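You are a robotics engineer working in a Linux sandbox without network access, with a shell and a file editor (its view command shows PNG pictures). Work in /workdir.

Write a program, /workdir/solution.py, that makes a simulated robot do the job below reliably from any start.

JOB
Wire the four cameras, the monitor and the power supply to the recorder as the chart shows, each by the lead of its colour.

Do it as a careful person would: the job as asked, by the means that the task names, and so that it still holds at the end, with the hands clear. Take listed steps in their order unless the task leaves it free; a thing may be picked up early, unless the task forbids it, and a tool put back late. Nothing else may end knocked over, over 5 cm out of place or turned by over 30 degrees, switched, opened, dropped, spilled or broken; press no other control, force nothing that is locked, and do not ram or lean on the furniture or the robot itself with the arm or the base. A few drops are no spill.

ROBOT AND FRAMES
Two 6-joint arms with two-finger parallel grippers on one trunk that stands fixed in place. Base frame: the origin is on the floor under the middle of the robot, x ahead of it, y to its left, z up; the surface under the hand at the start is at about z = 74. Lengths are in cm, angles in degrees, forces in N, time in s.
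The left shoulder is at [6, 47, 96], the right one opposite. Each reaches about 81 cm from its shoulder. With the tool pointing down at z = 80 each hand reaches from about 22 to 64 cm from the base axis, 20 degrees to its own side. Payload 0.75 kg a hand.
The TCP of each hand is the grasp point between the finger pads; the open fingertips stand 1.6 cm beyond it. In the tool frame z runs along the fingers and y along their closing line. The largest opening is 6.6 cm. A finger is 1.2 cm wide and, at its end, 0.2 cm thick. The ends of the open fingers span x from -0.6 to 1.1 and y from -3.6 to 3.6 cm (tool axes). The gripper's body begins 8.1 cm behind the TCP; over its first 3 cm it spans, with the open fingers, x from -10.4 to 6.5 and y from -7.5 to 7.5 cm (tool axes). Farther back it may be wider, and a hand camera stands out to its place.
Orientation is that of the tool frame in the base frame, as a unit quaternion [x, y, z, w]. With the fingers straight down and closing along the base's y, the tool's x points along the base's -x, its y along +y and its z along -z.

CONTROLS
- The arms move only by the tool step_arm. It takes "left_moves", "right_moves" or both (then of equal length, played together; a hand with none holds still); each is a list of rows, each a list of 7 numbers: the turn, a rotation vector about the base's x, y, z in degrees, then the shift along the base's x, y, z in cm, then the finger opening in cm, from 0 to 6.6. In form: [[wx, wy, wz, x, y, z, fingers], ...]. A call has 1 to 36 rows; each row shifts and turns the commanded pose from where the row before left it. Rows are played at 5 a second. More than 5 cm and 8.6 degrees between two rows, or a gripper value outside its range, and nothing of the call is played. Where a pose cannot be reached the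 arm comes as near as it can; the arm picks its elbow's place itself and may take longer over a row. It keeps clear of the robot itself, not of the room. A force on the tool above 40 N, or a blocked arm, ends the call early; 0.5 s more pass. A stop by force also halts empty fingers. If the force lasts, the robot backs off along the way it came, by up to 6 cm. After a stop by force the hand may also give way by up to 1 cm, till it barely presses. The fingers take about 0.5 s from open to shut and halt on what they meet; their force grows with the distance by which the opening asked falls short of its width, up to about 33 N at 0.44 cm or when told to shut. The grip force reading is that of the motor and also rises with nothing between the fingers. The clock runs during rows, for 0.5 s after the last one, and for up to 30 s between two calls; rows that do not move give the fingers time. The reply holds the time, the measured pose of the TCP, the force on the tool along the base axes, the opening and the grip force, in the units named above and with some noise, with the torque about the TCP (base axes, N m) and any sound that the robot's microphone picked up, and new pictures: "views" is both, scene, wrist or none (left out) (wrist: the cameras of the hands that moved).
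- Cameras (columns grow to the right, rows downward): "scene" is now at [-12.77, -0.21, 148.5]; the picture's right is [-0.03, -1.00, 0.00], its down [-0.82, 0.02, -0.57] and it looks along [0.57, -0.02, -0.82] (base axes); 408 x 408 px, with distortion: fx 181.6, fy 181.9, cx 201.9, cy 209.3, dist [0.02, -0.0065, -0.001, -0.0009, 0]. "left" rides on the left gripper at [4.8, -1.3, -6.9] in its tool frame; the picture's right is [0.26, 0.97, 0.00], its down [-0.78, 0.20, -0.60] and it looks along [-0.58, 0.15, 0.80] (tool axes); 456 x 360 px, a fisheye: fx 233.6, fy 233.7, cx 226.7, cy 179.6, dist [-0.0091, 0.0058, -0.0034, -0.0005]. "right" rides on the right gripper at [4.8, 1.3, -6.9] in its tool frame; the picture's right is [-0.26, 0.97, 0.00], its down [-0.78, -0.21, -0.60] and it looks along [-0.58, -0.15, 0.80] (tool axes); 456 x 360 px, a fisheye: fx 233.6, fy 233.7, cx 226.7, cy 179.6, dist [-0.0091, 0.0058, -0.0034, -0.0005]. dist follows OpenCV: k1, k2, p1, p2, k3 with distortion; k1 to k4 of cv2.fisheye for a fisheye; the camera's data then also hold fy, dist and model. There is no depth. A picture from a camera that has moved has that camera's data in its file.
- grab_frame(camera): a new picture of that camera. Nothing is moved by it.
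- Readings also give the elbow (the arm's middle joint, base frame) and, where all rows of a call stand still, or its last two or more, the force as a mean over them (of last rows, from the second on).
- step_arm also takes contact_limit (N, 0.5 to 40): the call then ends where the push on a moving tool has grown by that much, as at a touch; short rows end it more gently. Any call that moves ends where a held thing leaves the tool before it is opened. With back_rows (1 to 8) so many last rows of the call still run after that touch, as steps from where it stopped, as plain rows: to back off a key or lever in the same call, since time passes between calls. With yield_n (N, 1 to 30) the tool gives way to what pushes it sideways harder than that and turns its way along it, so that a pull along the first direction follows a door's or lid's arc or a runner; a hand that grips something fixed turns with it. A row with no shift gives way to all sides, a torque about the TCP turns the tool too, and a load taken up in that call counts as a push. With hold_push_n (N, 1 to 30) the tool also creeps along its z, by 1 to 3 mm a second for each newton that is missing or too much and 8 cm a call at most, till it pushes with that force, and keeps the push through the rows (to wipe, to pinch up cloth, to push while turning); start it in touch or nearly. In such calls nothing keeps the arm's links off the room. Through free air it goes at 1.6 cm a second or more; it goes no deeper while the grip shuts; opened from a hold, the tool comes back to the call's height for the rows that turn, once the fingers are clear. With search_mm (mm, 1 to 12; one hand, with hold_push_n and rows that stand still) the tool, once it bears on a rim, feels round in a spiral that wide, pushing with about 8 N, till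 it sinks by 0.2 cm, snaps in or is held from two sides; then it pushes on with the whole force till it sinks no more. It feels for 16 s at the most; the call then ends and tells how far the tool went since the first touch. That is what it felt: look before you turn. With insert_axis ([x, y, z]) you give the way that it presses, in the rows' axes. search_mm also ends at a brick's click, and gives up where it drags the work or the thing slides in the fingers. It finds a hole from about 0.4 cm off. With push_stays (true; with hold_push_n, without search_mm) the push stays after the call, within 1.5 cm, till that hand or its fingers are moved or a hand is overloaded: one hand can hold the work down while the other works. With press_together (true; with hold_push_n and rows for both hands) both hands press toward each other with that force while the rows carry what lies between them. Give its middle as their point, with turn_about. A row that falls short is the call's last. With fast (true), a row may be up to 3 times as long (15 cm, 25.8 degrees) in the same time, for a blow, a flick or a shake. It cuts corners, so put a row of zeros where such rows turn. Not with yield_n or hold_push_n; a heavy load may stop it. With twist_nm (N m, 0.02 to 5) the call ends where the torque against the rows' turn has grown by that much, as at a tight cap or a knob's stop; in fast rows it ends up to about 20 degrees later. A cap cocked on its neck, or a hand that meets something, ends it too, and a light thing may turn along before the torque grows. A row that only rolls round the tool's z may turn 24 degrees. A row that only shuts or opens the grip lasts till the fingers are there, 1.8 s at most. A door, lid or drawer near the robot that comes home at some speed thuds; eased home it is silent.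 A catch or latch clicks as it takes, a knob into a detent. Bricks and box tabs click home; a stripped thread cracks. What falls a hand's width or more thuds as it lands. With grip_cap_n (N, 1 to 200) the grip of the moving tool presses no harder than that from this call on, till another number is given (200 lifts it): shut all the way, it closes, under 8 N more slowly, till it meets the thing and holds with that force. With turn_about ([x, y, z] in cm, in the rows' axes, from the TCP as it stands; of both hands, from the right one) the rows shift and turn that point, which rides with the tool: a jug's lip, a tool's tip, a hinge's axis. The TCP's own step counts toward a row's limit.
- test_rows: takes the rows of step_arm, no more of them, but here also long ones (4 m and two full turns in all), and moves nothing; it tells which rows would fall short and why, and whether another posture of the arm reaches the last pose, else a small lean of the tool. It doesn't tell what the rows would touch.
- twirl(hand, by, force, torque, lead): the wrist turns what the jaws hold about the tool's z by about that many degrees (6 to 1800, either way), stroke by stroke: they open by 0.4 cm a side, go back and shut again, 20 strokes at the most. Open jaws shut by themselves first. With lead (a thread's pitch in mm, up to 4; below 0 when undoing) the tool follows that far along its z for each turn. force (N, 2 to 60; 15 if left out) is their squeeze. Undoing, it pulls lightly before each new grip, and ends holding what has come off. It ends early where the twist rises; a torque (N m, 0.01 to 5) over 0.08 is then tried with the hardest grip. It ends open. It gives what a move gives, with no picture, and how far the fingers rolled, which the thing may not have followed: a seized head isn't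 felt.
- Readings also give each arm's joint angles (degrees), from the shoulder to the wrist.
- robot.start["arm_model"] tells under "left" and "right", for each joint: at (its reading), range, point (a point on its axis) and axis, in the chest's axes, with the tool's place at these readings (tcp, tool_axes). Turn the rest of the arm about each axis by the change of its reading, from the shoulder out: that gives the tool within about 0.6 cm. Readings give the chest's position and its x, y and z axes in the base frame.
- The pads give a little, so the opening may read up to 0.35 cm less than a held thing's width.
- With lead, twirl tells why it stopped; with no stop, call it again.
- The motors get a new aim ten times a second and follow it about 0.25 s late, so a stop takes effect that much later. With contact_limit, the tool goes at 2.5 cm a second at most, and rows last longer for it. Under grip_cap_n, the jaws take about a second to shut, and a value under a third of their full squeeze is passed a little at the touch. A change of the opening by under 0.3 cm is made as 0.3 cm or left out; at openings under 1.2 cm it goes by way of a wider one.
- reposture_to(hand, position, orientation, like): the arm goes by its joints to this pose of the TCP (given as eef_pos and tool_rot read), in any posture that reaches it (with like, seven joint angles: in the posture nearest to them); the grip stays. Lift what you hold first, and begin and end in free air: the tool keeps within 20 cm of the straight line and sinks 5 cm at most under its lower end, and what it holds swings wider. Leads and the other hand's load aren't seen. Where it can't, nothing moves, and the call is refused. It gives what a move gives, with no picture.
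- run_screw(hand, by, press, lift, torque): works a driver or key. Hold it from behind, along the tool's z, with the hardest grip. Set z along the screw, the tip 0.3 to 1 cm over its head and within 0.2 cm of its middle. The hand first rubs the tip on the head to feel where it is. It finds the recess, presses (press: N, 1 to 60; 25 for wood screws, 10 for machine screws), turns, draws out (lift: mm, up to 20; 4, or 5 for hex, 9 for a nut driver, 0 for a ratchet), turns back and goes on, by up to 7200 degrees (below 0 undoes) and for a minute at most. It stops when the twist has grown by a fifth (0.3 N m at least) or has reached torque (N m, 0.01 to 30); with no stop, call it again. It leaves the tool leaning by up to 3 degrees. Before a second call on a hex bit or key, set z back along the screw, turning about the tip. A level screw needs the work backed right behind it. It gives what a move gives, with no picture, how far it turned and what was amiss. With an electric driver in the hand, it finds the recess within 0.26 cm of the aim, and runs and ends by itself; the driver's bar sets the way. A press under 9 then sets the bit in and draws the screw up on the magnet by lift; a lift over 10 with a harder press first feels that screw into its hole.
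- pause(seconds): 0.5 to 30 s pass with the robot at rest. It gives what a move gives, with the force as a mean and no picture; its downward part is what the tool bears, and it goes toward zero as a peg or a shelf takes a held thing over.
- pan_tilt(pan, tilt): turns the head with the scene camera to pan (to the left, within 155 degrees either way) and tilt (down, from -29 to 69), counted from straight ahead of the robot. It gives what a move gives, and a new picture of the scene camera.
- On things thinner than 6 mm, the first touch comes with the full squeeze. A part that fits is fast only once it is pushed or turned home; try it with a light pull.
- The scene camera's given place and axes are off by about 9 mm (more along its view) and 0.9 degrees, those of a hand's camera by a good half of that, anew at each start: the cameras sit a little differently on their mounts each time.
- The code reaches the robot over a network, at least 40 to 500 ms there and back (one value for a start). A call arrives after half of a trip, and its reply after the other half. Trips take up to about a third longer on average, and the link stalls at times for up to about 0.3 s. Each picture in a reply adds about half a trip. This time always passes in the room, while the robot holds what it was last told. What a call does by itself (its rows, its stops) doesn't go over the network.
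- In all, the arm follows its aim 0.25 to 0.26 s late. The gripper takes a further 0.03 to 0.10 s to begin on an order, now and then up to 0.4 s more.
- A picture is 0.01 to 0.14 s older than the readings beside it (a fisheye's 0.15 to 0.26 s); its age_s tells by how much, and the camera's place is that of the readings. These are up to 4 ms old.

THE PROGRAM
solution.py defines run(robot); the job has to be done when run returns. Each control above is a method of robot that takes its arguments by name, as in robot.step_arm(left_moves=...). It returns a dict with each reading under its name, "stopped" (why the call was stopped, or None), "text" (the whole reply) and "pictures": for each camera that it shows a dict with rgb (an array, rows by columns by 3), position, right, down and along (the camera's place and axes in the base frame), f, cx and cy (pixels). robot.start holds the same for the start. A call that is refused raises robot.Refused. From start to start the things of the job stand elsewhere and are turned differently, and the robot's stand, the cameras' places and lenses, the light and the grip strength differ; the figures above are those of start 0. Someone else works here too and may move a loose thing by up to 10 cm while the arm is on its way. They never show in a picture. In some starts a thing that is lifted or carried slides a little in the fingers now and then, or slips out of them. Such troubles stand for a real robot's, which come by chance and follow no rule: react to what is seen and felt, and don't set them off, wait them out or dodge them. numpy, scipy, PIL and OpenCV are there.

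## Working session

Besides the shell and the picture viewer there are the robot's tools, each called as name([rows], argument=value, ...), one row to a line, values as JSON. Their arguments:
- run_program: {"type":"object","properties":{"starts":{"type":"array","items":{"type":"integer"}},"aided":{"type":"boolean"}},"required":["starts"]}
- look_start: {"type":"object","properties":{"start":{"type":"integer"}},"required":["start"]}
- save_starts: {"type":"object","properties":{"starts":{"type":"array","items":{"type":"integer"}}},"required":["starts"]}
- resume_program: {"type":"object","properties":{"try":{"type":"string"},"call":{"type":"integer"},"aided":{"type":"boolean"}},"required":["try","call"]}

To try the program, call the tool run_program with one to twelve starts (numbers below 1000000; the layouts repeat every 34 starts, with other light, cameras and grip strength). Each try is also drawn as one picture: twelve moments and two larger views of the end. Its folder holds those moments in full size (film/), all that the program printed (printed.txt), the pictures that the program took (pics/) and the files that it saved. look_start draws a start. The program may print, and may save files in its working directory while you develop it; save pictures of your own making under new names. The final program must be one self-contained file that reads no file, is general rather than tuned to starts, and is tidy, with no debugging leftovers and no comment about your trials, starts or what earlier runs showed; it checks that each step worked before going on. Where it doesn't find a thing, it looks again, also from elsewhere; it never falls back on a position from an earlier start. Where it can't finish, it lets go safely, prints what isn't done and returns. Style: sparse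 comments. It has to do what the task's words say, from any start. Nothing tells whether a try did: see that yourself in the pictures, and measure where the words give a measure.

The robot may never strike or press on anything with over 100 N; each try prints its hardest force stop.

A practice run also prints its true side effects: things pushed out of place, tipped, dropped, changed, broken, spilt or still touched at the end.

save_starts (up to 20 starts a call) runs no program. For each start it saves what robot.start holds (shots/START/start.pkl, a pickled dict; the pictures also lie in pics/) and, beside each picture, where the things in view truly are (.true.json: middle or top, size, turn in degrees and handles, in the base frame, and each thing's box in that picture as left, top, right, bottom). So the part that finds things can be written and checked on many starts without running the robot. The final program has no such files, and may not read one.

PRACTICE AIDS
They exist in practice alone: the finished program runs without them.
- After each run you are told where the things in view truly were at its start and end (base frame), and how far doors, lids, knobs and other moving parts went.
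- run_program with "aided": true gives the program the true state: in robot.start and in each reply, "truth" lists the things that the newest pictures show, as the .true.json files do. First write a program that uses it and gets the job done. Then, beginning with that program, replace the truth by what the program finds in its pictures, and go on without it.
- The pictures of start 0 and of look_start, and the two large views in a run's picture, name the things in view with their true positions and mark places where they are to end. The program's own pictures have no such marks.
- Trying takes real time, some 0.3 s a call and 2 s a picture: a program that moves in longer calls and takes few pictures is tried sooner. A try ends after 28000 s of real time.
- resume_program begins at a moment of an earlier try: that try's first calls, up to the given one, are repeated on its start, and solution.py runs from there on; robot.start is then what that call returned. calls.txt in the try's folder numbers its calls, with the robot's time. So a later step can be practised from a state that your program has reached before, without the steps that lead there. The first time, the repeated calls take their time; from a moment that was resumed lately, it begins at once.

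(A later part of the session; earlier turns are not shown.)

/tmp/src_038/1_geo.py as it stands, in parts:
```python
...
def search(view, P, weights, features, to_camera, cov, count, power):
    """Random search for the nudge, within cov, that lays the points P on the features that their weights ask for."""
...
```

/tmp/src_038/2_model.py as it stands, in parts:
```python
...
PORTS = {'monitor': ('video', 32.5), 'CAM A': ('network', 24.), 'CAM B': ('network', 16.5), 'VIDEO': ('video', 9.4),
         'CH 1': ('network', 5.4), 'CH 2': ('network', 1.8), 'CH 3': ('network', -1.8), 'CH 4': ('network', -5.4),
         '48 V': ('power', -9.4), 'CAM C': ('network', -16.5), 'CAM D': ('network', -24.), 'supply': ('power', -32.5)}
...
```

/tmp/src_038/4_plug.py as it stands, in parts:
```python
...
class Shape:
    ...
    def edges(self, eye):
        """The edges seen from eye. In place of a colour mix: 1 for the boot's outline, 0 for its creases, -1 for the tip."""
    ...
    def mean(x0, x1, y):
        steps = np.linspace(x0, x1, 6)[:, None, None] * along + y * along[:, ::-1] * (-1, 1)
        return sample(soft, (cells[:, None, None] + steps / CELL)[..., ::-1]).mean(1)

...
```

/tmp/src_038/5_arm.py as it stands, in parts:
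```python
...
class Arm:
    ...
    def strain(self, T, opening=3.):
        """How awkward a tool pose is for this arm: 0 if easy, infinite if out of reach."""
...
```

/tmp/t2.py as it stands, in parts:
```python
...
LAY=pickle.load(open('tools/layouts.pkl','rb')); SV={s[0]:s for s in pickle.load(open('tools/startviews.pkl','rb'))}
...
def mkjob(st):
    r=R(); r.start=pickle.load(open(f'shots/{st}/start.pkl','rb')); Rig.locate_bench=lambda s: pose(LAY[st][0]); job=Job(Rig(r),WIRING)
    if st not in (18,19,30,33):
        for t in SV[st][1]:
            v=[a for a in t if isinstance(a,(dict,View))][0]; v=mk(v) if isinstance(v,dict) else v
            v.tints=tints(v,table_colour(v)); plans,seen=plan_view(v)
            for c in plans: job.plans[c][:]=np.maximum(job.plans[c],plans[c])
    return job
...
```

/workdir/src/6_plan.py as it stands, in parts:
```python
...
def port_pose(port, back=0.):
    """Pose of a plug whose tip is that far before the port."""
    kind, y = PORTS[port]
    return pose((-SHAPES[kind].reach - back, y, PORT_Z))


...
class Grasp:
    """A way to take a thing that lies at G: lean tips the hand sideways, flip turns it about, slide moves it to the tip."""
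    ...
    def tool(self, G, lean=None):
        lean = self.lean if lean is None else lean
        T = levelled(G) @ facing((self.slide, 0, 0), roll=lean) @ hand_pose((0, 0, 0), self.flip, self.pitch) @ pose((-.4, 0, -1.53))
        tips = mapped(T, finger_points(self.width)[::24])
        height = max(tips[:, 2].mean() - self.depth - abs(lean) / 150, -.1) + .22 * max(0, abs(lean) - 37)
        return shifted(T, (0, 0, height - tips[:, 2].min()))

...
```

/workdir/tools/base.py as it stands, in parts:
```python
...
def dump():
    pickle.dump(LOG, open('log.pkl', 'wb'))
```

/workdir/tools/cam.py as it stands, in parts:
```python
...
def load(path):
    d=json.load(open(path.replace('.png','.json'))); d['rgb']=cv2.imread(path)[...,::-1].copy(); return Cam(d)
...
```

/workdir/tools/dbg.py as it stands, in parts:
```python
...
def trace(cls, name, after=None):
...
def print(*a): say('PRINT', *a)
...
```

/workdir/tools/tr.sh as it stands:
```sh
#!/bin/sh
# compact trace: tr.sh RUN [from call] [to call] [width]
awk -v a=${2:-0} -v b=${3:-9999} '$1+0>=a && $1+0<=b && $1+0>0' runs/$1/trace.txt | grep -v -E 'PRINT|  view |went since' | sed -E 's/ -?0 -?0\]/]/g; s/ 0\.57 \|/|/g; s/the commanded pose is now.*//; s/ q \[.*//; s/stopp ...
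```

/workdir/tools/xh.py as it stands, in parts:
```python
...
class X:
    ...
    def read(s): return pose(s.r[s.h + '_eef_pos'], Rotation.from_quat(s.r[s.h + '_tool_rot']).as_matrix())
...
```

```bash
cd /workdir && tools/tr.sh 040_start26 228 315 300 | grep -v -E 'survey|heard| \. | take \(| pick \(|swing' | head -40; tools/tr.sh 040_start18 525 620 200 | grep -v -E 'survey|heard| \. | take \(| pick \(|swing' | head -50
```

```text
228 518 fit v55 red [-20.61 -12.49 0.82 | -105 -2 3] 0.93 (m 0.88 f 1.00 s 0.01 sur 1) true [-20.6 -12.2 0.9] -103 -4
228 518 find (red CH 2) -> [-20.61 -12.49 0.82 | -105 -2 3]
228 518 direct (CH 2 9) -> <left p35 l0 f0 s0.2 o2.6>
231 528 fit v56 red [-20.60 -12.04 1.03 | -103 -5 -2] 0.97 (m 0.96 f 1.00 s 0.00 sur 2) true [-20.6 -12.2 0.8] -103 -4
233 531 fit v57 red [-20.66 -12.19 0.76 | -103 -5 3] 0.91 (m 0.83 f 1.00 s 0.00 sur 1) true [-20.6 -12.2 0.8] -103 -4
238 543 fit v58 red [-9.42 2.23 5.14 | 2 -13 1] 0.93 (m 0.87 f 1.00 s 0.00 sh 0.55 sur 2) shows 9.9 true [-9.8 2.6 5.5] 0 -14
238 543 fit_for (CH 2 ) -> True tip [ 0.45 -0.01 -0.06] rel [-2. 38. 1.]
240 546 fit v59 red [-4.60 1.67 4.40 | 0 -1 -0] 0.83 (m 0.83 f 0.84 s 0.00 sh 0.55 sur 0) shows 9.8 true [-4.9 2.1 4.7] -1 -1
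241 550 enter (CH 2) -> True 0.31 0.22 0.67
252 569 push_home () -> False 0.33 0.08 0.58 | 0.33 0.04 0.56 | 0.29 0.06 0.57! | 0.33 0.04 0.84 <0 3 -0>! | 0.28 -0.05 0.53 <-4 1 1>! | 0.30 0.03 0.77 <2 1 1>! | 0.32 -0.20 0.44 <-1 -2 2>! | 0.30 0.03 0.46 <0 3 1>! | 0.37 -0.01 0.06 <-3 2 1>! | 0.56 0.13 -0.09 <1 3 1>! | 0.39 0.21 -0.97
255 574 fit v60 red [-9.60 1.33 6.50 | -0 -12 -0] 0.77 (m 0.55 f 1.00 s 0.00 sh 0.54 sur 0) shows 10.0 true [-10. 1.7 6.9] -1 -15
255 574 fit_for (CH 2 ) -> True tip [ 0.38 -0.03 0.01] rel [-1. 39. 0.]
257 577 fit v61 red [-4.32 1.73 5.20 | 0 -3 -1] 0.91 (m 0.95 f 0.89 s 0.00 sh 0.50 sur 2) shows 9.7 true [-4.8 2.1 5.6] -1 -4
258 580 enter (CH 2) -> True -0.39 0.56 -1.88 | 0.52 0.50 0.62
269 600 push_home () -> False 0.54 0.30 0.55 | 0.54 0.27 0.53 | 0.50 0.28 0.55! | 0.53 0.22 0.85 <0 3 -0>! | 0.48 0.18 0.45 <-3 1 1>! | 0.52 0.20 0.60 <2 1 1>! | 0.46 0.33 0.07 <-1 -2 2>! | 0.52 0.52 0.20 <0 4 0>! | 0.53 0.45 -0.01 <-3 3 1>! | 0.55 0.78 0.17 <1 3 2>! | 0.57 1.03 -0.71
272 605 fit v62 red [-9.32 1.83 6.61 | 1 -11 0] 0.96 (m 0.95 f 0.98 s 0.00 sh 0.53 sur 1) shows 9.4 true [-9.9 2.2 7. ] 0 -12
272 605 fit_for (CH 2 ) -> True tip [ 0.3 -0.04 0.02] rel [-2. 43. -0.]
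274 609 fit v63 red [-4.77 1.53 4.68 | -1 1 -0] 0.77 (m 0.74 f 0.81 s 0.00 sh 0.56 sur 1) shows 9.8 true [-5.3 1.9 5.1] -2 -1
275 612 enter (CH 2) -> True -0.02 1.21 -1.45 | 0.57 0.29 0.68
286 632 push_home () -> False 0.58 0.13 0.58 | 0.59 0.10 0.56 | 0.55 0.09 0.57! | 0.57 0.08 0.83 <-0 3 -0>! | 0.53 0.22 0.37 <-4 1 2>! | 0.59 0.35 0.65 <2 1 1>! | 0.54 0.18 0.35 <-1 -2 2>! | 0.59 0.37 0.54 <-0 4 0>! | 0.62 0.30 0.36 <-4 3 2>! | 0.69 0.60 0.35 <1 3 2>! | 0.68 0.79 -0.50
286 632 !! plug_in (held 1.29 CH 2 False) the red plug missed CH 2
290 640 lay (held 1.29 CH 2) -> None
290 640 == advance red CH 2 1
292 643 fit v64 red [-9.80 -0.47 0.68 | -28 -4 -1] 0.97 (m 0.95 f 1.00 s 0.00 sur 1) true [-9.6 -0.3 0.7] -28 0
292 643 find (red CH 2) -> [-9.80 -0.47 0.68 | -28 -4 -1]
292 643 direct (CH 2 9) -> <left p28 l0 f0 s0.0 o2.6>
294 647 fit v65 red [-9.95 -0.41 0.76 | -28 -3 -4] 0.93 (m 0.87 f 1.00 s 0.00 sur 0) true [-9.6 -0.3 0.7] -28 0
296 650 fit v66 red [-9.82 -0.37 0.62 | -28 -2 -1] 1.00 (m 1.00 f 1.00 s 0.00 sur 0) true [-9.6 -0.3 0.7] -28 0
301 659 fit v67 red [-9.54 1.91 4.92 | -0 -11 0] 1.00 (m 1.00 f 1.00 s 0.00 sh 0.48 sur 0) shows 9.3 true [-9.4 2.2 5. ] -1 -10
301 659 fit_for (CH 2 ) -> True tip [-0.22 0.01 -0.29] rel [ 0. 29. 0.]
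303 662 fit v68 red [-4.35 1.89 4.35 | 0] 0.91 (m 1.00 f 0.84 s 0.00 sh 0.48 sur 1) shows 9.3 true [-4.2 2.3 4.6] 0 0
306 671 enter (CH 2) -> True -0.10 -0.08 0.70 | -0.03 0.10 0.26 | 0.20 0.04 0.23
310 678 push_home () -> True 0.68 0.02 0.03 | 1.02 -0.06 0.02 | 1.21 -0.08 -0.02 | 1.23 -0.01 0.01
312 682 plug_in (held 1.29 CH 2 False) -> None
525 1128 fit v131 blue [-1.38 -23.97 3.62 | 0 1 0] 0.89 (m 0.83 f 1.00 s 0.05 sur 0) true [ -1.3 -24.1 3.6] -1 1
525 1128 inspect (blue CAM D) -> [-1.38 -23.97 3.62 | 0 1 0]
525 1128 fit v131 black [-1.83 -32.50 3.61 | -0] 0.08 (m 0.10 f 0.11 s 0.04 sh 0.08 sur 0) true [ -6.3 -33.6 0.5] -22 0
527 1132 fit v132 black [-1.59 -32.55 3.56 | -1] 0.13 (m 0.13 f 0.15 s 0.01 sur 2) true [ -6.3 -33.6 0.5] -22 0
529 1134 fit v133 black [-1.56 -32.56 3.58 | 0 -1 0] 0.09 (m 0.13 f 0.07 s 0.00 sur 2) true [ -6.3 -33.6 0.5] -22 0
531 1137 fit v134 black [-1.98 -32.49 3.59 | 0 -1 -0] 0.11 (m 0.15 f 0.13 s 0.06 sur 0) true [ -6.3 -33.6 0.5] -22 0
531 1137 inspect (black supply) -> None
536 1148 secure ((black red)) -> None
536 1148 == advance black supply 0
539 1155 fit v137 black [-1.62 -32.52 3.54 | -1 -1 0] 0.10 (m 0.10 f 0.14 s 0.02 sur 2) true [ -6.3 -33.6 0.5] -22 0
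541 1158 fit v138 black [-1.61 -32.56 3.59 | 0] 0.09 (m 0.15 f 0.04 s 0.00 sur 2) true [ -6.3 -33.6 0.5] -22 0
543 1161 fit v139 black [-1.59 -32.50 3.55 | -0 -1 0] 0.08 (m 0.10 f 0.12 s 0.04 sur 2) true [ -6.3 -33.6 0.5] -22 0
543 1161 inspect (black supply) -> None
545 1165 fit v140 black [-6.27 -33.41 0.51 | -22 -1 4] 0.98 (m 0.98 f 0.98 s 0.00 sur 1) true [ -6.3 -33.6 0.5] -22 0
545 1165 find (black supply) -> [-6.27 -33.41 0.51 | -22 -1 4]
545 1165 direct (supply 9) -> <right p12 l0 f0 s-0.3 o2.4>
548 1170 fit v141 black [-6.26 -33.49 0.52 | -22 -1 5] 0.97 (m 0.98 f 0.97 s 0.00 sur 0) true [ -6.3 -33.6 0.5] -22 0
550 1172 fit v142 black [-6.22 -33.54 0.45 | -22 -0 2] 0.91 (m 0.85 f 0.97 s 0.00 sur 0) true [ -6.3 -33.6 0.5] -22 0
554 1179 fit v143 black [-9.33 -32.25 5.61 | 0 -3 1] 0.89 (m 0.85 f 0.94 s 0.00 sh 0.51 sur 0) shows 7.7 true [ -9.3 -32.4 5.5] -1 0
554 1179 fit_for (supply ) -> True tip [-0.13 -0.01 -0.46] rel [-0. 15. -1.]
556 1182 fit v144 black [-4.49 -32.41 4.42 | 0] 0.82 (m 0.80 f 1.00 s 0.16 sh 0.51 sur 0) shows 7.6 true [ -4.5 -32.5 4.4] -1 2
559 1191 enter (supply) -> True -0.13 -0.07 0.50 | 0.01 0.09 0.14 | 0.07 0.02 0.08
563 1198 push_home () -> True 0.41 0.08 -0.06 | 0.66 0.05 -0.07 | 0.79 0.04 -0.06 | 0.78 0.03 -0.04
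565 1201 plug_in (held 1.08 supply False) -> None
570 1211 secure ((red)) -> None
570 1211 == advance red CH 2 0
572 1214 fit v147 red [-14.02 -2.55 0.68 | -46 1 -3] 0.96 (m 0.94 f 1.00 s 0.01 sur 1) true [-13.8 -2.6 0.6] -45 -4
572 1214 find (red CH 2) -> [-14.02 -2.55 0.68 | -46 1 -3]
572 1214 direct (CH 2 9) -> <left p20 l0 f0 s0.2 o2.1>
574 1219 fit v148 red [-14.14 -2.46 0.70 | -46 -4 -6] 0.95 (m 0.90 f 1.00 s 0.00 sur 1) true [-13.8 -2.6 0.6] -45 -4
576 1222 fit v149 red [-14.22 -2.42 0.81 | -45 -6 -3] 0.99 (m 0.98 f 1.00 s 0.00 sur 0) true [-13.9 -2.6 0.6] -45 -4
582 1232 fit v150 red [-10.30 2.28 4.58 | 0 -9 1] 0.84 (m 1.00 f 0.68 s 0.00 sh 0.54 sur 0) shows 12.2 true [-9.9 2.2 4.3] -1 -8
582 1232 fit_for (CH 2 ) -> True tip [ 0.32 0.01 -0.31] rel [-0. 26. 0.]
584 1236 fit v151 red [-4.38 1.78 4.40 | 0] 0.82 (m 1.00 f 0.64 s 0.00 sh 0.54 sur 1) shows 12.1 true [-4. 1.7 4.2] 0 1
587 1244 enter (CH 2) -> True -0.09 -0.25| -0.02 0.09 0.25 | 0.30 0.04 0.20
591 1251 push_home () -> True 0.69 0.03 0.01 | 0.89 0.00 0.04 | 1.19 0.03 0.04 | 1.20 -0.01 0.02
593 1254 plug_in (held 1.29 CH 2 False) -> None
595 1258 fit v152 white [-1.57 32.40 3.63 | 3 3 0] 0.87 (m 0.83 f 1.00 s 0.02 sur 7) true [-1.1 32.3 3.3] 2 3
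595 1258 inspect (white monitor) -> [-1.57 32.40 3.63 | 3 3 0]
595 1258 fit v152 red [-1.34 24.00 3.60 | 0] 0.50 (m 0.00 f 1.00 s 0.00 sh 0.00 sur 0) true [-0.9 23.9 3.4] 0 1
597 1262 fit v153 red [-1.41 24.00 3.62 | -0 1 -1] 0.92 (m 0.85 f 1.00 s 0.00 sur 1) true [-0.9 23.9 3.4] 0 1
597 1262 inspect (red CAM A) -> [-1.41 24.00 3.62 | -0 1 -1]
597 1262 fit v153 green [-1.87 16.51 3.61 | 0 -1 -0] 0.65 (m 0.50 f 0.80 s 0.00 sh 0.13 sur 0) true [-1. 16.5 3.5] -2 0
599 1265 fit v154 green [-1.40 16.68 3.61 | -2] 0.86 (m 0.79 f 1.00 s 0.00 sur 6) true [-1. 16.5 3.5] -2 0
599 1265 inspect (green CAM B) -> [-1.40 16.68 3.61 | -2]
599 1265 fit v154 white [-2.05 9.40 3.60 | 0] 0.78 (m 0.60 f 0.95 s 0.00 sh 0.14 sur 0) true [-1.2 9.3 3.4] 0 3
601 1268 fit v155 white [-1.55 9.41 3.64 | 0 2 -0] 0.82 (m 0.88 f 1.00 s 0.22 sur 2) true [-1.2 9.3 3.4] 0 3
601 1268 inspect (white VIDEO) -> [-1.55 9.41 3.64 | 0 2 -0]
601 1268 fit v155 green [-1.46 5.39 3.58 | 0 1 -1] 0.87 (m 0.76 f 1.00 s 0.00 sh 0.79 sur 1) true [-1.1 5.2 3.5] 1 1
601 1268 inspect (green CH 1) -> [-1.46 5.39 3.58 | 0 1 -1]
```

```bash
cd /workdir && cat > /tmp/ps.py <<'EOF'
import sys,re,glob,pickle,numpy as np
rows=[]
for d in sorted(glob.glob('runs/03[78]_start*')+glob.glob('runs/04*_start*')):
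    try: T=open(d+'/trace.txt').read().split('\n')
    except: continue
    C=pickle.load(open(d+'/calls.pkl','rb'))
    for l in T:
        m=re.search(r'== advance (\w+) (.*) \d',l)
        if m: col,port=m.groups()
        m=re.search(r'pick .*<(\w+) p(\d+) l(-?\d+)',l)
        if m: hand,pitch=m.group(1),int(m.group(2))
        m=re.search(r'fit_for .* tip \[(.*)\] rel \[(.*)\]',l)
        if m: tip=[float(x) for x in m.group(1).split()]; rel=float(m.group(2).split()[1])
        m=re.search(r'enter \(.*\) -> (\w+) (.*)',l)
        if m:
            w=[[float(x.rstrip('!')) for x in s.split()[:3]] for s in m.group(2).split('|')]
            k=next((i for i in range(len(w)) if w[i][0]>-.9 and w[i][2]>.12 and (i==0 or w[i-1][2]<-.4 or w[i-1][0]<-.9)),0); ent=w[k:]
        m=re.search(r'push_home \(\) -> (\w+) (.*)',l)
        if m:
            w=[[float(x.rstrip('!')) for x in s.split()[:3]] for s in m.group(2).split('|')][:-1]
            n=int(l.split()[0]); r=C[n][2]; p=np.array(r[hand+'_eef_pos']); dist=np.hypot(p[0]-6,abs(p[1]*1)-47 if np.sign(p[1])==(1 if hand=='left' else -1) else abs(p[1])+47)
            rows.append(dict(run=d[5:],n=n,port=port,col=col,pitch=pitch,rel=rel,ok=m.group(1)=='True',k=len(w),dist=dist,z0=w[0][2],z1=w[min(2,len(w)-1)][2],ent=ent,tip=tip,q=r[hand+'_joint angles']))
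pickle.dump(rows,open('/tmp/rows.pkl','wb'))
print(len(rows),sum(r['ok'] for r in rows))
def tab(key,edges):
    for a,b in zip(edges,edges[1:]):
        R=[r for r in rows if a<=key(r)<b]
        if R: print('  %5.2f..%5.2f n %3d fail %2d pushes %.1f  zend %.2f z0 %.2f z2 %.2f'%(a,b,len(R),sum(not r['ok'] for r in R),np.mean([r['k'] for r in R]),np.mean([r['ent'][-1][2] for r in R]),np.mean([r['z0'] for r in R]),np.mean([r['z1'] for r in R])))
print('rel'); tab(lambda r:r['rel'],[-9,8,12,16,20,25,30,35,50])
print('dist'); tab(lambda r:r['dist'],[30,38,41,44,48,52,56,60,70])
print('tipx'); tab(lambda r:r['tip'][0],[-1.2,-.5,-.25,0,.25,.5,.8])
print('tipz'); tab(lambda r:r['tip'][2],[-1.5,-.7,-.5,-.3,-.1,.3])
print('z0'); tab(lambda r:r['z0'],[-1,-.25,-.15,-.08,0,.1,.2,.4,1])
print('first touch'); tab(lambda r:r['ent'][0][0],[-1,-.4,-.2,0,.1,.2,.3,1])
for r in rows:
    if r['ent'][0][0]>.12: print(r['run'],r['n'],r['port'],r['ok'],r['k'],r['ent'][:3])
EOF
python3 /tmp/ps.py
```

```text
466 429
rel
  -9.00.. 8.00 n   3 fail  1 pushes 4.0  zend 0.28 z0 -0.09 z2 -0.24
   8.00..12.00 n  26 fail  6 pushes 4.3  zend 0.27 z0 -0.06 z2 -0.13
  12.00..16.00 n  76 fail 17 pushes 5.1  zend 0.17 z0 -0.05 z2 -0.07
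  16.00..20.00 n  41 fail  3 pushes 3.9  zend 0.17 z0 -0.01 z2 -0.01
  20.00..25.00 n 132 fail  1 pushes 3.3  zend 0.19 z0 0.02 z2 0.02
  25.00..30.00 n  66 fail  0 pushes 3.3  zend 0.19 z0 0.02 z2 0.03
  30.00..35.00 n  59 fail  4 pushes 3.7  zend 0.15 z0 0.00 z2 0.00
  35.00..50.00 n  63 fail  5 pushes 4.4  zend 0.21 z0 0.06 z2 0.07
dist
  30.00..38.00 n   4 fail  1 pushes 5.0  zend 0.17 z0 -0.07 z2 -0.15
  38.00..41.00 n  22 fail 10 pushes 5.4  zend 0.23 z0 -0.04 z2 -0.11
  41.00..44.00 n  53 fail 11 pushes 5.0  zend 0.19 z0 -0.06 z2 -0.08
  44.00..48.00 n  74 fail  2 pushes 3.7  zend 0.19 z0 -0.00 z2 -0.00
  48.00..52.00 n  77 fail  3 pushes 3.6  zend 0.21 z0 0.01 z2 0.01
  52.00..56.00 n  83 fail  3 pushes 3.8  zend 0.19 z0 0.01 z2 0.02
  56.00..60.00 n  89 fail  5 pushes 3.6  zend 0.20 z0 0.05 z2 0.06
  60.00..70.00 n  64 fail  2 pushes 3.7  zend 0.11 z0 0.00 z2 0.01
tipx
  -1.20..-0.50 n  22 fail  7 pushes 4.3  zend 0.20 z0 -0.02 z2 -0.06
  -0.50..-0.25 n  68 fail 10 pushes 4.5  zend 0.20 z0 -0.02 z2 -0.03
  -0.25.. 0.00 n 119 fail  9 pushes 4.2  zend 0.17 z0 -0.01 z2 -0.02
   0.00.. 0.25 n 198 fail  4 pushes 3.4  zend 0.20 z0 0.02 z2 0.02
   0.25.. 0.50 n  45 fail  6 pushes 4.0  zend 0.20 z0 0.03 z2 0.03
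   0.50.. 0.80 n  14 fail  1 pushes 4.8  zend 0.14 z0 -0.01 z2 -0.01
tipz
  -1.50..-0.70 n  23 fail  8 pushes 4.9  zend 0.22 z0 -0.01 z2 -0.05
  -0.70..-0.50 n  71 fail 12 pushes 5.4  zend 0.17 z0 -0.04 z2 -0.06
  -0.50..-0.30 n 215 fail  5 pushes 3.5  zend 0.20 z0 0.01 z2 0.01
  -0.30..-0.10 n 119 fail  5 pushes 3.5  zend 0.18 z0 0.01 z2 0.01
  -0.10.. 0.30 n  38 fail  7 pushes 4.2  zend 0.20 z0 0.07 z2 0.08
z0
  -1.00..-0.25 n   7 fail  4 pushes 3.6  zend -0.02 z0 -0.31 z2 -0.46
  -0.25..-0.15 n  12 fail  4 pushes 6.2  zend 0.14 z0 -0.21 z2 -0.30
  -0.15..-0.08 n  29 fail 11 pushes 6.5  zend 0.18 z0 -0.11 z2 -0.16
  -0.08.. 0.00 n 159 fail  5 pushes 3.9  zend 0.14 z0 -0.03 z2 -0.03
   0.00.. 0.10 n 215 fail  5 pushes 3.4  zend 0.20 z0 0.03 z2 0.04
   0.10.. 0.20 n  36 fail  1 pushes 3.3  zend 0.32 z0 0.13 z2 0.13
   0.20.. 0.40 n   4 fail  3 pushes 3.5  zend 0.54 z0 0.27 z2 0.18
   0.40.. 1.00 n   4 fail  4 pushes 9.8  zend 0.66 z0 0.60 z2 0.57
first touch
  -1.00..-0.40 n   9 fail  2 pushes 5.8  zend 0.07 z0 0.03 z2 0.00
  -0.40..-0.20 n  98 fail  7 pushes 4.4  zend 0.21 z0 0.02 z2 0.02
  -0.20.. 0.00 n 308 fail 19 pushes 3.8  zend 0.18 z0 -0.00 z2 -0.01
   0.00.. 0.10 n  33 fail  2 pushes 3.2  zend 0.16 z0 -0.02 z2 -0.03
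   0.10.. 0.20 n   6 fail  0 pushes 2.7  zend 0.13 z0 0.02 z2 -0.01
   0.20.. 0.30 n   5 fail  0 pushes 2.6  zend 0.13 z0 -0.12 z2 -0.13
   0.30.. 1.00 n   7 fail  7 pushes 6.6  zend 0.69 z0 0.41 z2 0.29
037_start20 369 CAM B True 3 [[0.14, -0.0, 0.58], [0.14, 0.09, 0.44], [0.14, 0.03, 0.27]]
037_start4 373 monitor True 1 [[0.17, -0.04, 0.63], [0.22, 0.07, 0.17], [0.47, 0.01, 0.14]]
038_start0 150 48 V False 2 [[0.66, -0.44, 0.74]]
038_start1 214 48 V True 1 [[0.21, -0.1, 0.63], [0.21, 0.37, 0.49], [0.2, 0.11, 0.43]]
038_start1 493 48 V True 2 [[0.22, 0.14, 0.62], [0.22, 0.25, 0.33], [0.29, -0.01, 0.18]]
038_start2 514 supply True 2 [[0.25, 0.13, 0.54], [0.24, -0.01, 0.35], [0.27, 0.05, 0.25]]
038_start4 421 CH 1 True 3 [[0.14, -0.21, 0.33], [0.14, 0.03, 0.42], [0.14, 0.08, 0.32]]
038_start6 102 CAM C True 2 [[0.14, 0.08, 0.38], [0.38, 0.1, 0.31]]
038_start6 262 supply False 3 [[0.53, -0.02, 0.85]]
038_start9 141 supply False 2 [[0.4, 0.03, 0.57]]
040_start25 57 supply True 3 [[0.29, 0.05, 0.81], [0.32, -0.17, 0.22]]
040_start26 252 CH 2 False 10 [[0.31, 0.22, 0.67]]
040_start26 269 CH 2 False 10 [[0.52, 0.5, 0.62]]
040_start26 286 CH 2 False 10 [[0.57, 0.29, 0.68]]
040_start26 450 CH 1 True 5 [[0.27, -0.36, 0.35], [0.27, 0.06, 0.29], [0.34, -0.09, 0.18]]
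040_start9 585 CH 1 False 9 [[0.69, -0.5, 0.67]]
```

```bash
cd /workdir && cat > /tmp/ps2.py <<'EOF'
import pickle,numpy as np
rows=pickle.load(open('/tmp/rows.pkl','rb'))
for r in sorted([r for r in rows if r['dist']<45],key=lambda r:(r['pitch'],r['dist'])):
    print('%-12s %-7s p%d rel %2d d %.0f %s k%2d zent %5.2f z0 %5.2f z2 %5.2f tip %5.2f %5.2f q'%(r['run'],r['port'],r['pitch'],r['rel'],r['dist'],'ok  ' if r['ok'] else 'FAIL',r['k'],r['ent'][-1][2],r['z0'],r['z1'],r['tip'][0],r['tip'][2]),*['%d'%x for x in np.delete(r['q'],2)[:5]])
EOF
python3 /tmp/ps2.py
```

```text
038_start9   supply  p12 rel 12 d 38 FAIL k 5 zent  0.16 z0 -0.23 z2 -0.46 tip -0.53 -0.72 q 15 20 125 -13 19
037_start13  monitor p12 rel 16 d 38 ok   k 5 zent  0.10 z0 -0.07 z2 -0.19 tip -0.20 -0.36 q 9 18 127 -6 16
040_start9   supply  p12 rel 13 d 38 FAIL k10 zent  0.10 z0 -0.15 z2 -0.24 tip -0.20 -0.87 q 15 20 125 -16 19
040_start9   supply  p12 rel 15 d 39 FAIL k10 zent  0.18 z0 -0.13 z2 -0.19 tip -0.23 -0.60 q 16 20 126 -25 18
040_start9   supply  p12 rel 14 d 39 FAIL k10 zent  0.18 z0 -0.13 z2 -0.32 tip -0.26 -0.55 q 16 20 125 -23 17
040_start18  monitor p12 rel  9 d 39 ok   k 1 zent  0.29 z0  0.13 z2  0.13 tip -0.27 -0.63 q 21 18 127 -27 15
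040_start23  monitor p12 rel  8 d 39 ok   k 1 zent  0.17 z0 -0.07 z2 -0.07 tip -0.23 -0.33 q 18 20 121 -10 25
038_start9   supply  p12 rel 17 d 39 FAIL k 8 zent  0.20 z0 -0.09 z2 -0.19 tip -0.21 -0.59 q 16 19 127 -28 14
038_start9   supply  p12 rel  9 d 39 FAIL k 2 zent  0.57 z0 -0.10 z2 -0.55 tip  0.18 -0.21 q 14 21 121 -11 25
040_start19  monitor p12 rel  9 d 39 ok   k 7 zent  0.18 z0 -0.11 z2 -0.16 tip -0.29 -0.74 q 19 19 126 -22 17
040_start26  supply  p12 rel  8 d 39 ok   k 2 zent  0.28 z0 -0.02 z2  0.01 tip -0.29 -0.41 q 20 21 120 -6 27
037_start6   supply  p12 rel 12 d 40 FAIL k 8 zent  0.31 z0 -0.10 z2 -0.16 tip -0.37 -0.71 q 22 20 124 -16 18
037_start20  supply  p12 rel 15 d 40 FAIL k10 zent  0.18 z0 -0.12 z2 -0.15 tip -0.17 -0.73 q 24 21 123 -28 20
038_start6   supply  p12 rel 10 d 40 FAIL k 3 zent  0.85 z0  0.34 z2  0.03 tip  0.18 -0.23 q 21 20 121 -11 24
037_start20  supply  p12 rel 14 d 40 ok   k 3 zent  0.05 z0 -0.02 z2  0.00 tip  0.12 -0.74 q 24 22 119 -21 27
038_start6   supply  p12 rel 12 d 40 FAIL k 8 zent  0.17 z0 -0.14 z2 -0.18 tip -0.17 -0.60 q 22 21 122 -16 20
037_start7   supply  p12 rel 15 d 40 ok   k 8 zent  0.13 z0 -0.06 z2 -0.13 tip -0.15 -0.58 q 22 21 123 -21 18
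037_start6   monitor p12 rel 12 d 40 ok   k 3 zent  0.08 z0 -0.09 z2 -0.10 tip -0.46 -0.16 q 24 21 118 -8 27
038_start6   monitor p12 rel 14 d 40 ok   k 2 zent  0.15 z0 -0.13 z2 -0.16 tip -0.25 -0.36 q 26 22 119 -15 25
040_start26  monitor p12 rel 18 d 40 ok   k 2 zent  0.17 z0  0.02 z2  0.01 tip -0.25 -0.48 q 28 21 123 -34 18
037_start6   monitor p12 rel  9 d 41 FAIL k 8 zent  0.28 z0 -0.07 z2 -0.10 tip -0.51 -0.58 q 23 24 115 -4 29
040_start23  supply  p12 rel 11 d 41 FAIL k 7 zent  0.39 z0 -0.01 z2 -0.10 tip -0.36 -0.84 q 30 24 118 -20 24
040_start19  supply  p12 rel 15 d 41 FAIL k10 zent  0.22 z0 -0.06 z2 -0.05 tip -0.37 -0.61 q 30 23 119 -26 22
038_start9   CAM D   p12 rel 14 d 41 ok   k 4 zent  0.27 z0  0.05 z2  0.05 tip -0.25 -0.31 q 29 22 118 -23 26
040_start9   CAM D   p12 rel 13 d 41 ok   k 5 zent  0.18 z0 -0.08 z2 -0.09 tip -0.50 -0.57 q 29 23 118 -25 25
040_start18  supply  p12 rel 15 d 41 ok   k 3 zent  0.08 z0 -0.06 z2 -0.06 tip -0.13 -0.46 q 29 23 117 -19 26
037_start7   monitor p12 rel  8 d 41 ok   k10 zent  0.23 z0 -0.07 z2 -0.09 tip -0.06 -0.72 q 28 21 122 -30 16
037_start20  monitor p12 rel  6 d 41 ok   k 8 zent  0.26 z0 -0.08 z2 -0.13 tip -0.21 -0.58 q 26 23 117 -20 25
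040_start18  supply  p12 rel 15 d 41 ok   k 4 zent  0.12 z0 -0.08 z2 -0.06 tip -0.14 -0.52 q 30 23 118 -22 25
040_start19  supply  p12 rel 16 d 42 ok   k 7 zent  0.13 z0 -0.06 z2 -0.07 tip  0.03 -0.67 q 30 24 118 -27 24
040_start23  CAM A   p12 rel 13 d 42 ok   k 2 zent  0.12 z0 -0.02 z2 -0.02 tip -0.29 -0.42 q 30 23 116 -15 26
037_start24  supply  p12 rel 10 d 42 FAIL k 2 zent  0.15 z0 -0.46 z2 -0.67 tip -0.55 -0.66 q 12 25 116 -7 23
040_start18  CAM A   p12 rel 15 d 42 ok   k 6 zent  0.26 z0  0.09 z2  0.09 tip -0.17 -0.60 q 34 24 117 -31 23
040_start31  monitor p12 rel  9 d 42 ok   k 5 zent  0.37 z0 -0.09 z2 -0.10 tip -0.49 -0.41 q 2 23 116 -4 22
040_start26  CAM D   p12 rel 13 d 43 ok   k 5 zent  0.23 z0  0.03 z2  0.05 tip -0.59 -0.13 q 33 23 115 -20 25
038_start8   supply  p12 rel 14 d 43 ok   k 2 zent  0.07 z0 -0.02 z2 -0.02 tip -0.27 -0.63 q 12 23 116 -6 22
037_start4   supply  p12 rel 14 d 43 ok   k 7 zent  0.06 z0 -0.09 z2 -0.09 tip -0.33 -0.50 q 10 25 114 -3 26
038_start4   supply  p12 rel 15 d 43 ok   k 7 zent  0.02 z0 -0.06 z2 -0.03 tip -0.33 -0.60 q 10 25 113 -3 27
040_start28  supply  p12 rel 19 d 43 ok   k 2 zent -0.01 z0 -0.02 z2 -0.01 tip -0.25 -0.59 q 12 24 116 -11 22
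038_start14  supply  p12 rel 13 d 43 ok   k 2 zent -0.03 z0 -0.03 z2 -0.04 tip -0.38 -0.48 q 12 25 112 -6 29
038_start31  monitor p12 rel 13 d 43 FAIL k 6 zent  0.08 z0 -0.22 z2 -0.35 tip -0.31 -0.45 q 2 24 115 -1 22
038_start11  supply  p12 rel 14 d 43 FAIL k 4 zent  0.17 z0 -0.34 z2 -0.51 tip -0.25 -0.52 q 14 25 116 -17 21
038_start2   supply  p12 rel 11 d 43 ok   k 2 zent  0.03 z0 -0.13 z2 -0.13 tip -0.78 -0.14 q 13 26 110 -10 31
038_start1   supply  p12 rel 18 d 43 FAIL k 8 zent  0.16 z0 -0.11 z2 -0.15 tip -0.40 -0.61 q 13 23 119 -23 15
038_start11  supply  p12 rel 15 d 43 FAIL k 7 zent  0.17 z0 -0.25 z2 -0.42 tip -0.17 -0.54 q 14 25 117 -19 19
038_start31  monitor p12 rel 14 d 43 FAIL k 4 zent  0.39 z0 -0.10 z2 -0.23 tip  0.45 -0.74 q 2 25 114 -2 22
037_start13  CAM B   p12 rel  9 d 43 ok   k 6 zent  0.23 z0 -0.07 z2 -0.08 tip -0.60 -0.63 q 32 27 109 -12 34
038_start1   supply  p12 rel 11 d 43 FAIL k 4 zent  0.34 z0 -0.21 z2 -0.35 tip -0.67 -1.19 q 12 26 114 -8 24
038_start31  CAM A   p12 rel 13 d 43 ok   k 3 zent  0.19 z0  0.04 z2  0.07 tip -0.45 -0.47 q 15 23 116 -13 21
037_start31  CAM A   p12 rel 13 d 43 ok   k 3 zent  0.19 z0 -0.00 z2  0.08 tip -0.40 -0.45 q 16 24 116 -14 20
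040_start17  monitor p12 rel 11 d 43 ok   k 1 zent  0.08 z0  0.01 z2  0.01 tip -0.44 -0.51 q 16 25 112 -12 28
040_start25  supply  p12 rel 14 d 43 FAIL k 8 zent  0.20 z0 -0.12 z2 -0.12 tip -0.34 -0.60 q 14 24 117 -20 19
038_start1   supply  p12 rel 13 d 43 ok   k 1 zent  0.30 z0  0.08 z2  0.08 tip  0.17 -0.62 q 12 24 115 -12 23
037_start24  supply  p12 rel 15 d 43 ok   k 8 zent  0.07 z0 -0.04 z2 -0.08 tip -0.25 -0.61 q 12 24 116 -10 20
038_start5   monitor p12 rel  4 d 44 ok   k 1 zent  0.41 z0  0.13 z2  0.13 tip -0.43 -0.79 q 16 26 110 -6 30
038_start12  monitor p12 rel 11 d 44 ok   k 1 zent  0.43 z0  0.17 z2  0.17 tip -0.40 -0.56 q 16 26 109 -7 31
038_start2   supply  p12 rel 34 d 44 FAIL k 4 zent  0.16 z0 -0.26 z2 -0.34 tip  0.38 -0.19 q 13 29 106 -7 37
040_start25  supply  p12 rel 12 d 44 ok   k 3 zent  0.22 z0 -0.23 z2 -0.21 tip  0.08 -0.51 q 15 25 115 -19 22
040_start16  supply  p12 rel 14 d 44 ok   k 8 zent  0.07 z0 -0.11 z2 -0.06 tip -0.31 -0.64 q 10 25 112 -4 25
037_start27  supply  p12 rel 15 d 44 ok   k 8 zent  0.14 z0 -0.09 z2 -0.12 tip -0.17 -0.57 q 12 24 115 -13 21
038_start2   supply  p12 rel 10 d 44 ok   k 8 zent  0.28 z0 -0.23 z2 -0.32 tip -0.14 -0.43 q 13 27 109 -9 32
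037_start0   supply  p12 rel 15 d 44 ok   k 8 zent  0.08 z0 -0.13 z2 -0.07 tip -0.33 -0.53 q 11 27 110 -7 29
038_start0   supply  p12 rel 14 d 44 ok   k 8 zent  0.11 z0 -0.19 z2 -0.19 tip -0.26 -0.47 q 11 27 110 -5 29
040_start22  supply  p12 rel 15 d 44 ok   k 8 zent  0.10 z0 -0.12 z2 -0.11 tip -0.31 -0.53 q 13 26 112 -12 26
037_start21  monitor p12 rel  9 d 44 ok   k 5 zent  0.11 z0 -0.20 z2 -0.28 tip -0.42 -0.26 q 16 25 113 -11 24
037_start3   monitor p12 rel 14 d 44 ok   k 6 zent  0.23 z0 -0.21 z2 -0.27 tip -0.35 -0.44 q 17 26 112 -12 24
037_start10  supply  p12 rel 14 d 45 ok   k 8 zent  0.13 z0 -0.17 z2 -0.22 tip -0.14 -0.59 q 17 27 109 -10 27
040_start15  supply  p12 rel 15 d 45 ok   k 8 zent  0.23 z0 -0.10 z2 -0.11 tip -0.13 -0.64 q 19 27 111 -17 25
037_start13  CAM A   p20 rel 22 d 40 ok   k 3 zent  0.25 z0  0.08 z2  0.03 tip -0.45 -0.44 q 27 20 127 -54 17
040_start19  CAM A   p20 rel 22 d 42 ok   k 3 zent  0.28 z0  0.06 z2  0.07 tip -0.02 -0.46 q 33 22 122 -48 18
040_start23  supply  p20 rel 23 d 42 ok   k 7 zent  0.23 z0  0.01 z2  0.01 tip  0.22 -0.50 q 33 22 124 -60 17
037_start7   CAM D   p20 rel 22 d 43 ok   k 3 zent  0.22 z0  0.04 z2  0.04 tip  0.24 -0.38 q 37 24 118 -45 20
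038_start11  supply  p20 rel 21 d 43 ok   k 7 zent  0.16 z0 -0.05 z2 -0.06 tip  0.10 -0.38 q 14 23 121 -37 12
037_start13  supply  p20 rel 19 d 43 ok   k 9 zent  0.15 z0 -0.05 z2 -0.09 tip  0.17 -0.58 q 35 25 115 -29 24
040_start9   monitor p20 rel 21 d 44 ok   k 3 zent  0.21 z0  0.08 z2  0.07 tip  0.04 -0.37 q 36 25 117 -46 24
038_start9   monitor p20 rel 22 d 44 ok   k 2 zent  0.28 z0  0.11 z2  0.13 tip  0.19 -0.41 q 37 25 118 -51 23
037_start20  CAM D   p20 rel 22 d 44 ok   k 4 zent  0.24 z0  0.05 z2  0.08 tip  0.21 -0.42 q 37 24 119 -54 21
037_start6   CAM A   p20 rel 20 d 44 ok   k 3 zent  0.12 z0 -0.00 z2 -0.02 tip  0.04 -0.33 q 38 26 113 -31 25
038_start6   CAM A   p20 rel 21 d 44 ok   k 6 zent  0.25 z0  0.04 z2  0.02 tip  0.21 -0.38 q 39 26 115 -39 23
040_start26  CAM A   p20 rel 22 d 45 ok   k 3 zent  0.26 z0  0.06 z2  0.05 tip  0.17 -0.50 q 40 26 113 -42 26
037_start7   CAM A   p20 rel 21 d 45 ok   k 3 zent  0.19 z0 -0.01 z2 -0.01 tip  0.23 -0.38 q 41 25 115 -44 21
038_start9   CAM C   p20 rel 22 d 45 ok   k 4 zent  0.32 z0  0.10 z2  0.04 tip -0.11 -0.45 q 41 27 114 -48 25
037_start20  CAM A   p20 rel 21 d 45 ok   k 2 zent  0.29 z0  0.09 z2  0.07 tip -0.02 -0.33 q 40 27 112 -41 28
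037_start10  monitor p20 rel 21 d 45 ok   k 1 zent  0.17 z0  0.04 z2  0.04 tip -0.12 -0.46 q 25 25 116 -37 18
037_start6   CAM D   p28 rel 29 d 42 ok   k 4 zent  0.41 z0  0.19 z2  0.21 tip -0.42 -0.34 q 40 22 126 -78 20
038_start6   CAM D   p28 rel 29 d 42 ok   k 4 zent  0.39 z0  0.16 z2  0.19 tip -0.19 -0.32 q 40 22 125 -78 19
037_start6   supply  p35 rel 35 d 38 ok   k 4 zent  0.17 z0 -0.02 z2 -0.01 tip  0.03 -0.43 q 29 19 139 -125 22
038_start6   supply  p35 rel 35 d 38 ok   k 6 zent  0.23 z0  0.05 z2  0.06 tip  0.02 -0.41 q 28 20 139 -130 22
038_start9   supply  p35 rel 39 d 38 ok   k 5 zent  0.15 z0 -0.04 z2 -0.01 tip -0.23 -0.41 q 20 20 143 -156 30
040_start9   supply  p35 rel 36 d 38 ok   k 4 zent  0.24 z0  0.02 z2  0.05 tip -0.06 -0.33 q 19 19 141 -152 24
```

```bash
cd /workdir && cat > /tmp/tk.py <<'EOF'
import sys; sys.argv=['x']; exec(open('/tmp/t2.py').read().split("if __name__")[0])
done=set()
for st in range(34):
    k=tuple(LAY[st][0][:2].round(0))
    if any(norm(np.array(k)-d)<2 for d in done): continue
    done.add(k); job=mkjob(st); pl=job.planner
    for port in ('monitor','CAM A','CAM D','supply'):
        arm=pl.arms[0 if PORTS[port][1]>0 else 1]
        s=lambda p: max(arm.strain(Grasp(arm,p).tool(port_pose(port,b))) for b in (-1,5))
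        print(st,k,'%-8s'%port,' '.join('%d:%.1f'%(p,s(p)) for p in (8,12,16,20,24,28,32,35,38,42)))
EOF
python3 /tmp/tk.py; cat tools/xr.sh; cat /tmp/xe.py | head -40
```

```text
0 (np.float64(50.0), np.float64(-7.0)) monitor  8:0.0 12:0.0 16:0.0 20:0.0 24:0.5 28:0.8 32:0.8 35:0.9 38:0.7 42:0.2
0 (np.float64(50.0), np.float64(-7.0)) CAM A    8:0.0 12:0.0 16:0.0 20:0.0 24:0.0 28:0.0 32:0.0 35:0.0 38:0.0 42:0.0
0 (np.float64(50.0), np.float64(-7.0)) CAM D    8:0.0 12:0.0 16:0.1 20:0.8 24:1.3 28:1.6 32:1.6 35:1.5 38:1.2 42:0.5
0 (np.float64(50.0), np.float64(-7.0)) supply   8:0.0 12:0.0 16:0.9 20:1.8 24:inf 28:inf 32:inf 35:inf 38:1.9 42:inf
3 (np.float64(50.0), np.float64(3.0)) monitor  8:0.0 12:0.0 16:0.6 20:1.4 24:inf 28:inf 32:inf 35:inf 38:1.7 42:0.8
3 (np.float64(50.0), np.float64(3.0)) CAM A    8:0.0 12:0.0 16:0.0 20:0.2 24:0.7 28:0.9 32:1.0 35:1.0 38:0.8 42:0.2
3 (np.float64(50.0), np.float64(3.0)) CAM D    8:0.0 12:0.0 16:0.0 20:0.0 24:0.0 28:0.0 32:0.0 35:0.1 38:0.0 42:0.0
3 (np.float64(50.0), np.float64(3.0)) supply   8:0.0 12:0.0 16:0.0 20:0.6 24:1.2 28:1.4 32:1.5 35:1.4 38:1.1 42:0.5
6 (np.float64(45.0), np.float64(-2.0)) monitor  8:0.0 12:0.0 16:0.6 20:1.1 24:1.4 28:1.5 32:1.5 35:1.1 38:0.6 42:0.2
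6 (np.float64(45.0), np.float64(-2.0)) CAM A    8:0.0 12:0.0 16:0.0 20:0.0 24:0.0 28:0.1 32:0.2 35:0.0 38:0.0 42:0.0
6 (np.float64(45.0), np.float64(-2.0)) CAM D    8:0.0 12:0.0 16:0.0 20:0.4 24:0.7 28:0.8 32:0.8 35:0.6 38:0.2 42:0.0
6 (np.float64(45.0), np.float64(-2.0)) supply   8:0.0 12:0.3 16:1.1 20:1.8 24:inf 28:inf 32:2.0 35:1.5 38:0.9 42:0.9
9 (np.float64(45.0), np.float64(-7.0)) monitor  8:0.0 12:0.0 16:0.0 20:0.4 24:0.6 28:0.7 32:0.8 35:0.6 38:0.2 42:0.0
9 (np.float64(45.0), np.float64(-7.0)) CAM A    8:0.0 12:0.0 16:0.0 20:0.0 24:0.0 28:0.0 32:0.0 35:0.0 38:0.0 42:0.0
9 (np.float64(45.0), np.float64(-7.0)) CAM D    8:0.0 12:0.0 16:0.7 20:1.2 24:1.5 28:1.6 32:1.5 35:1.1 38:0.6 42:0.3
9 (np.float64(45.0), np.float64(-7.0)) supply   8:0.0 12:0.7 16:1.6 20:inf 24:inf 28:inf 32:inf 35:1.8 38:inf 42:inf
10 (np.float64(50.0), np.float64(-1.0)) monitor  8:0.0 12:0.0 16:0.1 20:0.8 24:1.4 28:1.7 32:1.7 35:1.6 38:1.3 42:0.6
10 (np.float64(50.0), np.float64(-1.0)) CAM A    8:0.0 12:0.0 16:0.0 20:0.0 24:0.0 28:0.2 32:0.3 35:0.4 38:0.2 42:0.0
10 (np.float64(50.0), np.float64(-1.0)) CAM D    8:0.0 12:0.0 16:0.0 20:0.0 24:0.4 28:0.7 32:0.8 35:0.8 38:0.6 42:0.1
10 (np.float64(50.0), np.float64(-1.0)) supply   8:0.0 12:0.0 16:0.4 20:1.2 24:1.8 28:inf 32:inf 35:2.0 38:1.5 42:0.7
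13 (np.float64(45.0), np.float64(8.0)) monitor  8:0.0 12:0.8 16:1.7 20:inf 24:inf 28:inf 32:inf 35:1.9 38:inf 42:inf
13 (np.float64(45.0), np.float64(8.0)) CAM A    8:0.0 12:0.1 16:0.8 20:1.4 24:1.6 28:1.7 32:1.6 35:1.2 38:0.7 42:0.5
13 (np.float64(45.0), np.float64(8.0)) CAM D    8:0.0 12:0.0 16:0.0 20:0.0 24:0.0 28:0.0 32:0.0 35:0.0 38:0.0 42:0.0
13 (np.float64(45.0), np.float64(8.0)) supply   8:0.0 12:0.0 16:0.0 20:0.2 24:0.5 28:0.6 32:0.6 35:0.4 38:0.1 42:0.0
18 (np.float64(45.0), np.float64(5.0)) monitor  8:0.0 12:0.6 16:1.4 20:inf 24:inf 28:inf 32:inf 35:1.7 38:1.0 42:inf
18 (np.float64(45.0), np.float64(5.0)) CAM A    8:0.0 12:0.0 16:0.3 20:0.9 24:1.1 28:1.2 32:1.2 35:0.9 38:0.5 42:0.0
18 (np.float64(45.0), np.float64(5.0)) CAM D    8:0.0 12:0.0 16:0.0 20:0.0 24:0.0 28:0.0 32:0.0 35:0.0 38:0.0 42:0.0
18 (np.float64(45.0), np.float64(5.0)) supply   8:0.0 12:0.0 16:0.2 20:0.7 24:1.0 28:1.1 32:1.1 35:0.8 38:0.4 42:0.0
23 (np.float64(45.0), np.float64(3.0)) monitor  8:0.0 12:0.5 16:1.3 20:2.0 24:inf 28:inf 32:inf 35:1.6 38:0.9 42:inf
23 (np.float64(45.0), np.float64(3.0)) CAM A    8:0.0 12:0.0 16:0.2 20:0.7 24:0.9 28:1.0 32:1.0 35:0.8 38:0.4 42:0.0
23 (np.float64(45.0), np.float64(3.0)) CAM D    8:0.0 12:0.0 16:0.0 20:0.0 24:0.0 28:0.0 32:0.0 35:0.0 38:0.0 42:0.0
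23 (np.float64(45.0), np.float64(3.0)) supply   8:0.0 12:0.0 16:0.4 20:0.9 24:1.2 28:1.3 32:1.2 35:1.0 38:0.5 42:0.0
31 (np.float64(50.0), np.float64(13.0)) monitor  8:0.0 12:0.2 16:1.2 20:inf 24:inf 28:inf 32:inf 35:inf 38:inf 42:inf
31 (np.float64(50.0), np.float64(13.0)) CAM A    8:0.0 12:0.0 16:0.8 20:1.7 24:inf 28:inf 32:inf 35:inf 38:1.8 42:1.0
31 (np.float64(50.0), np.float64(13.0)) CAM D    8:0.8 12:0.5 16:0.3 20:0.2 24:0.0 28:0.0 32:0.0 35:0.0 38:0.0 42:0.0
31 (np.float64(50.0), np.float64(13.0)) supply   8:0.0 12:0.0 16:0.0 20:0.0 24:0.0 28:0.0 32:0.0 35:0.0 38:0.0 42:0.0
33 (np.float64(45.0), np.float64(14.0)) monitor  8:0.1 12:1.0 16:inf 20:inf 24:inf 28:inf 32:inf 35:inf 38:inf 42:inf
33 (np.float64(45.0), np.float64(14.0)) CAM A    8:0.0 12:0.7 16:1.6 20:inf 24:inf 28:inf 32:inf 35:1.7 38:1.3 42:inf
33 (np.float64(45.0), np.float64(14.0)) CAM D    8:0.2 12:0.0 16:0.0 20:0.0 24:0.0 28:0.0 32:0.0 35:0.0 38:0.0 42:0.0
33 (np.float64(45.0), np.float64(14.0)) supply   8:0.0 12:0.0 16:0.0 20:0.0 24:0.0 28:0.0 32:0.0 35:0.0 38:0.0 42:0.0
#!/bin/sh
# xr.sh RUN VIEWNO experiment.py : resume-experiment build with a restored arm that holds a plug (restore(robot))
cd /workdir; python3 - "$1" "$2" > /tmp/s0.py <<'P'
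import pickle,sys,numpy as np
inv=np.linalg.inv
s=pickle.load(open('/workdir/runs/%s/calls.pkl'%sys.argv[1],'rb'))[0][2]
print('\nS0 =',repr({k:s[k] for k in ('arm_model','chest position','chest axes')}))
L=pickle.load(open('/workdir/runs/%s/log.pkl'%sys.argv[1],'rb'))[int(sys.argv[2])]; T0=L['view']['T']@inv(L['mount'])
V=dict(bench=L['bench'],hand=L['hand'],q=L['q'],read=L['read'],T0=T0,mount=L['mount'],stated=inv(L['read'])@L['view']['stated'],table=L['view']['table'],colour=L['fits'][-1][0],H=inv(T0)@L['fits'][-1][3])
print('V =',repr({k:v.tolist() if hasattr(v,'tolist') else v for k,v in V.items()})); print('# call',L['n'])
P
tail -1 /tmp/s0.py; cat src/[1-9]*.py /tmp/s0.py /tmp/xr.py $3 > solution.py; python3 -m py_compile solution.py
def run(robot):
    rig, arm, held = restore(robot); y = PORTS[PORT][1]; W = []; st = Held.steer
    def steer(s, route):
        r = st(s, route); W.append('%.2f %.2f %.2f' % tuple(s.tip - (0, y, PORT_Z)) + (' F%.0f %.0f %.0f' % tuple(arm.force) if len(route) < 5 else '') + (' <%.0f %.0f %.0f>' % tuple(angles(s.pose)) if abs(angles(s.pose)).max() > 1.5 else '')); return r
    Held.steer = steer
    def out(t): OUT.append(t + ' ' + '|'.join(W).replace('0.', '.')); W.clear()
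    before = shifted(port_pose(PORT, 1.8), (0, 0, 1)); OUT = []
    try:
        for rep in range(REPS):
            if rep or norm(gap(held.pose, before) * (1, 1, .5, .1, .1, .1)) > 1.3:
                held.carry(shifted(port_pose(PORT, 4), (0, 0, 2)), before, stride=1.5, rest=2); out('refit %.2f' % held.refit())
            r = held.enter(PORT); out('enter %s' % r)
            if r: out('push %s' % held.push_home()); held.draw_out(); out('out')
            held.steer([held.joints(held.tip - (back, 0, 0)) for back in (1, 2, 2.5)]); W.clear()
    except Trouble as e: out(str(e))
    open('out.txt', 'w').write('\n'.join(OUT) + '\n')
```

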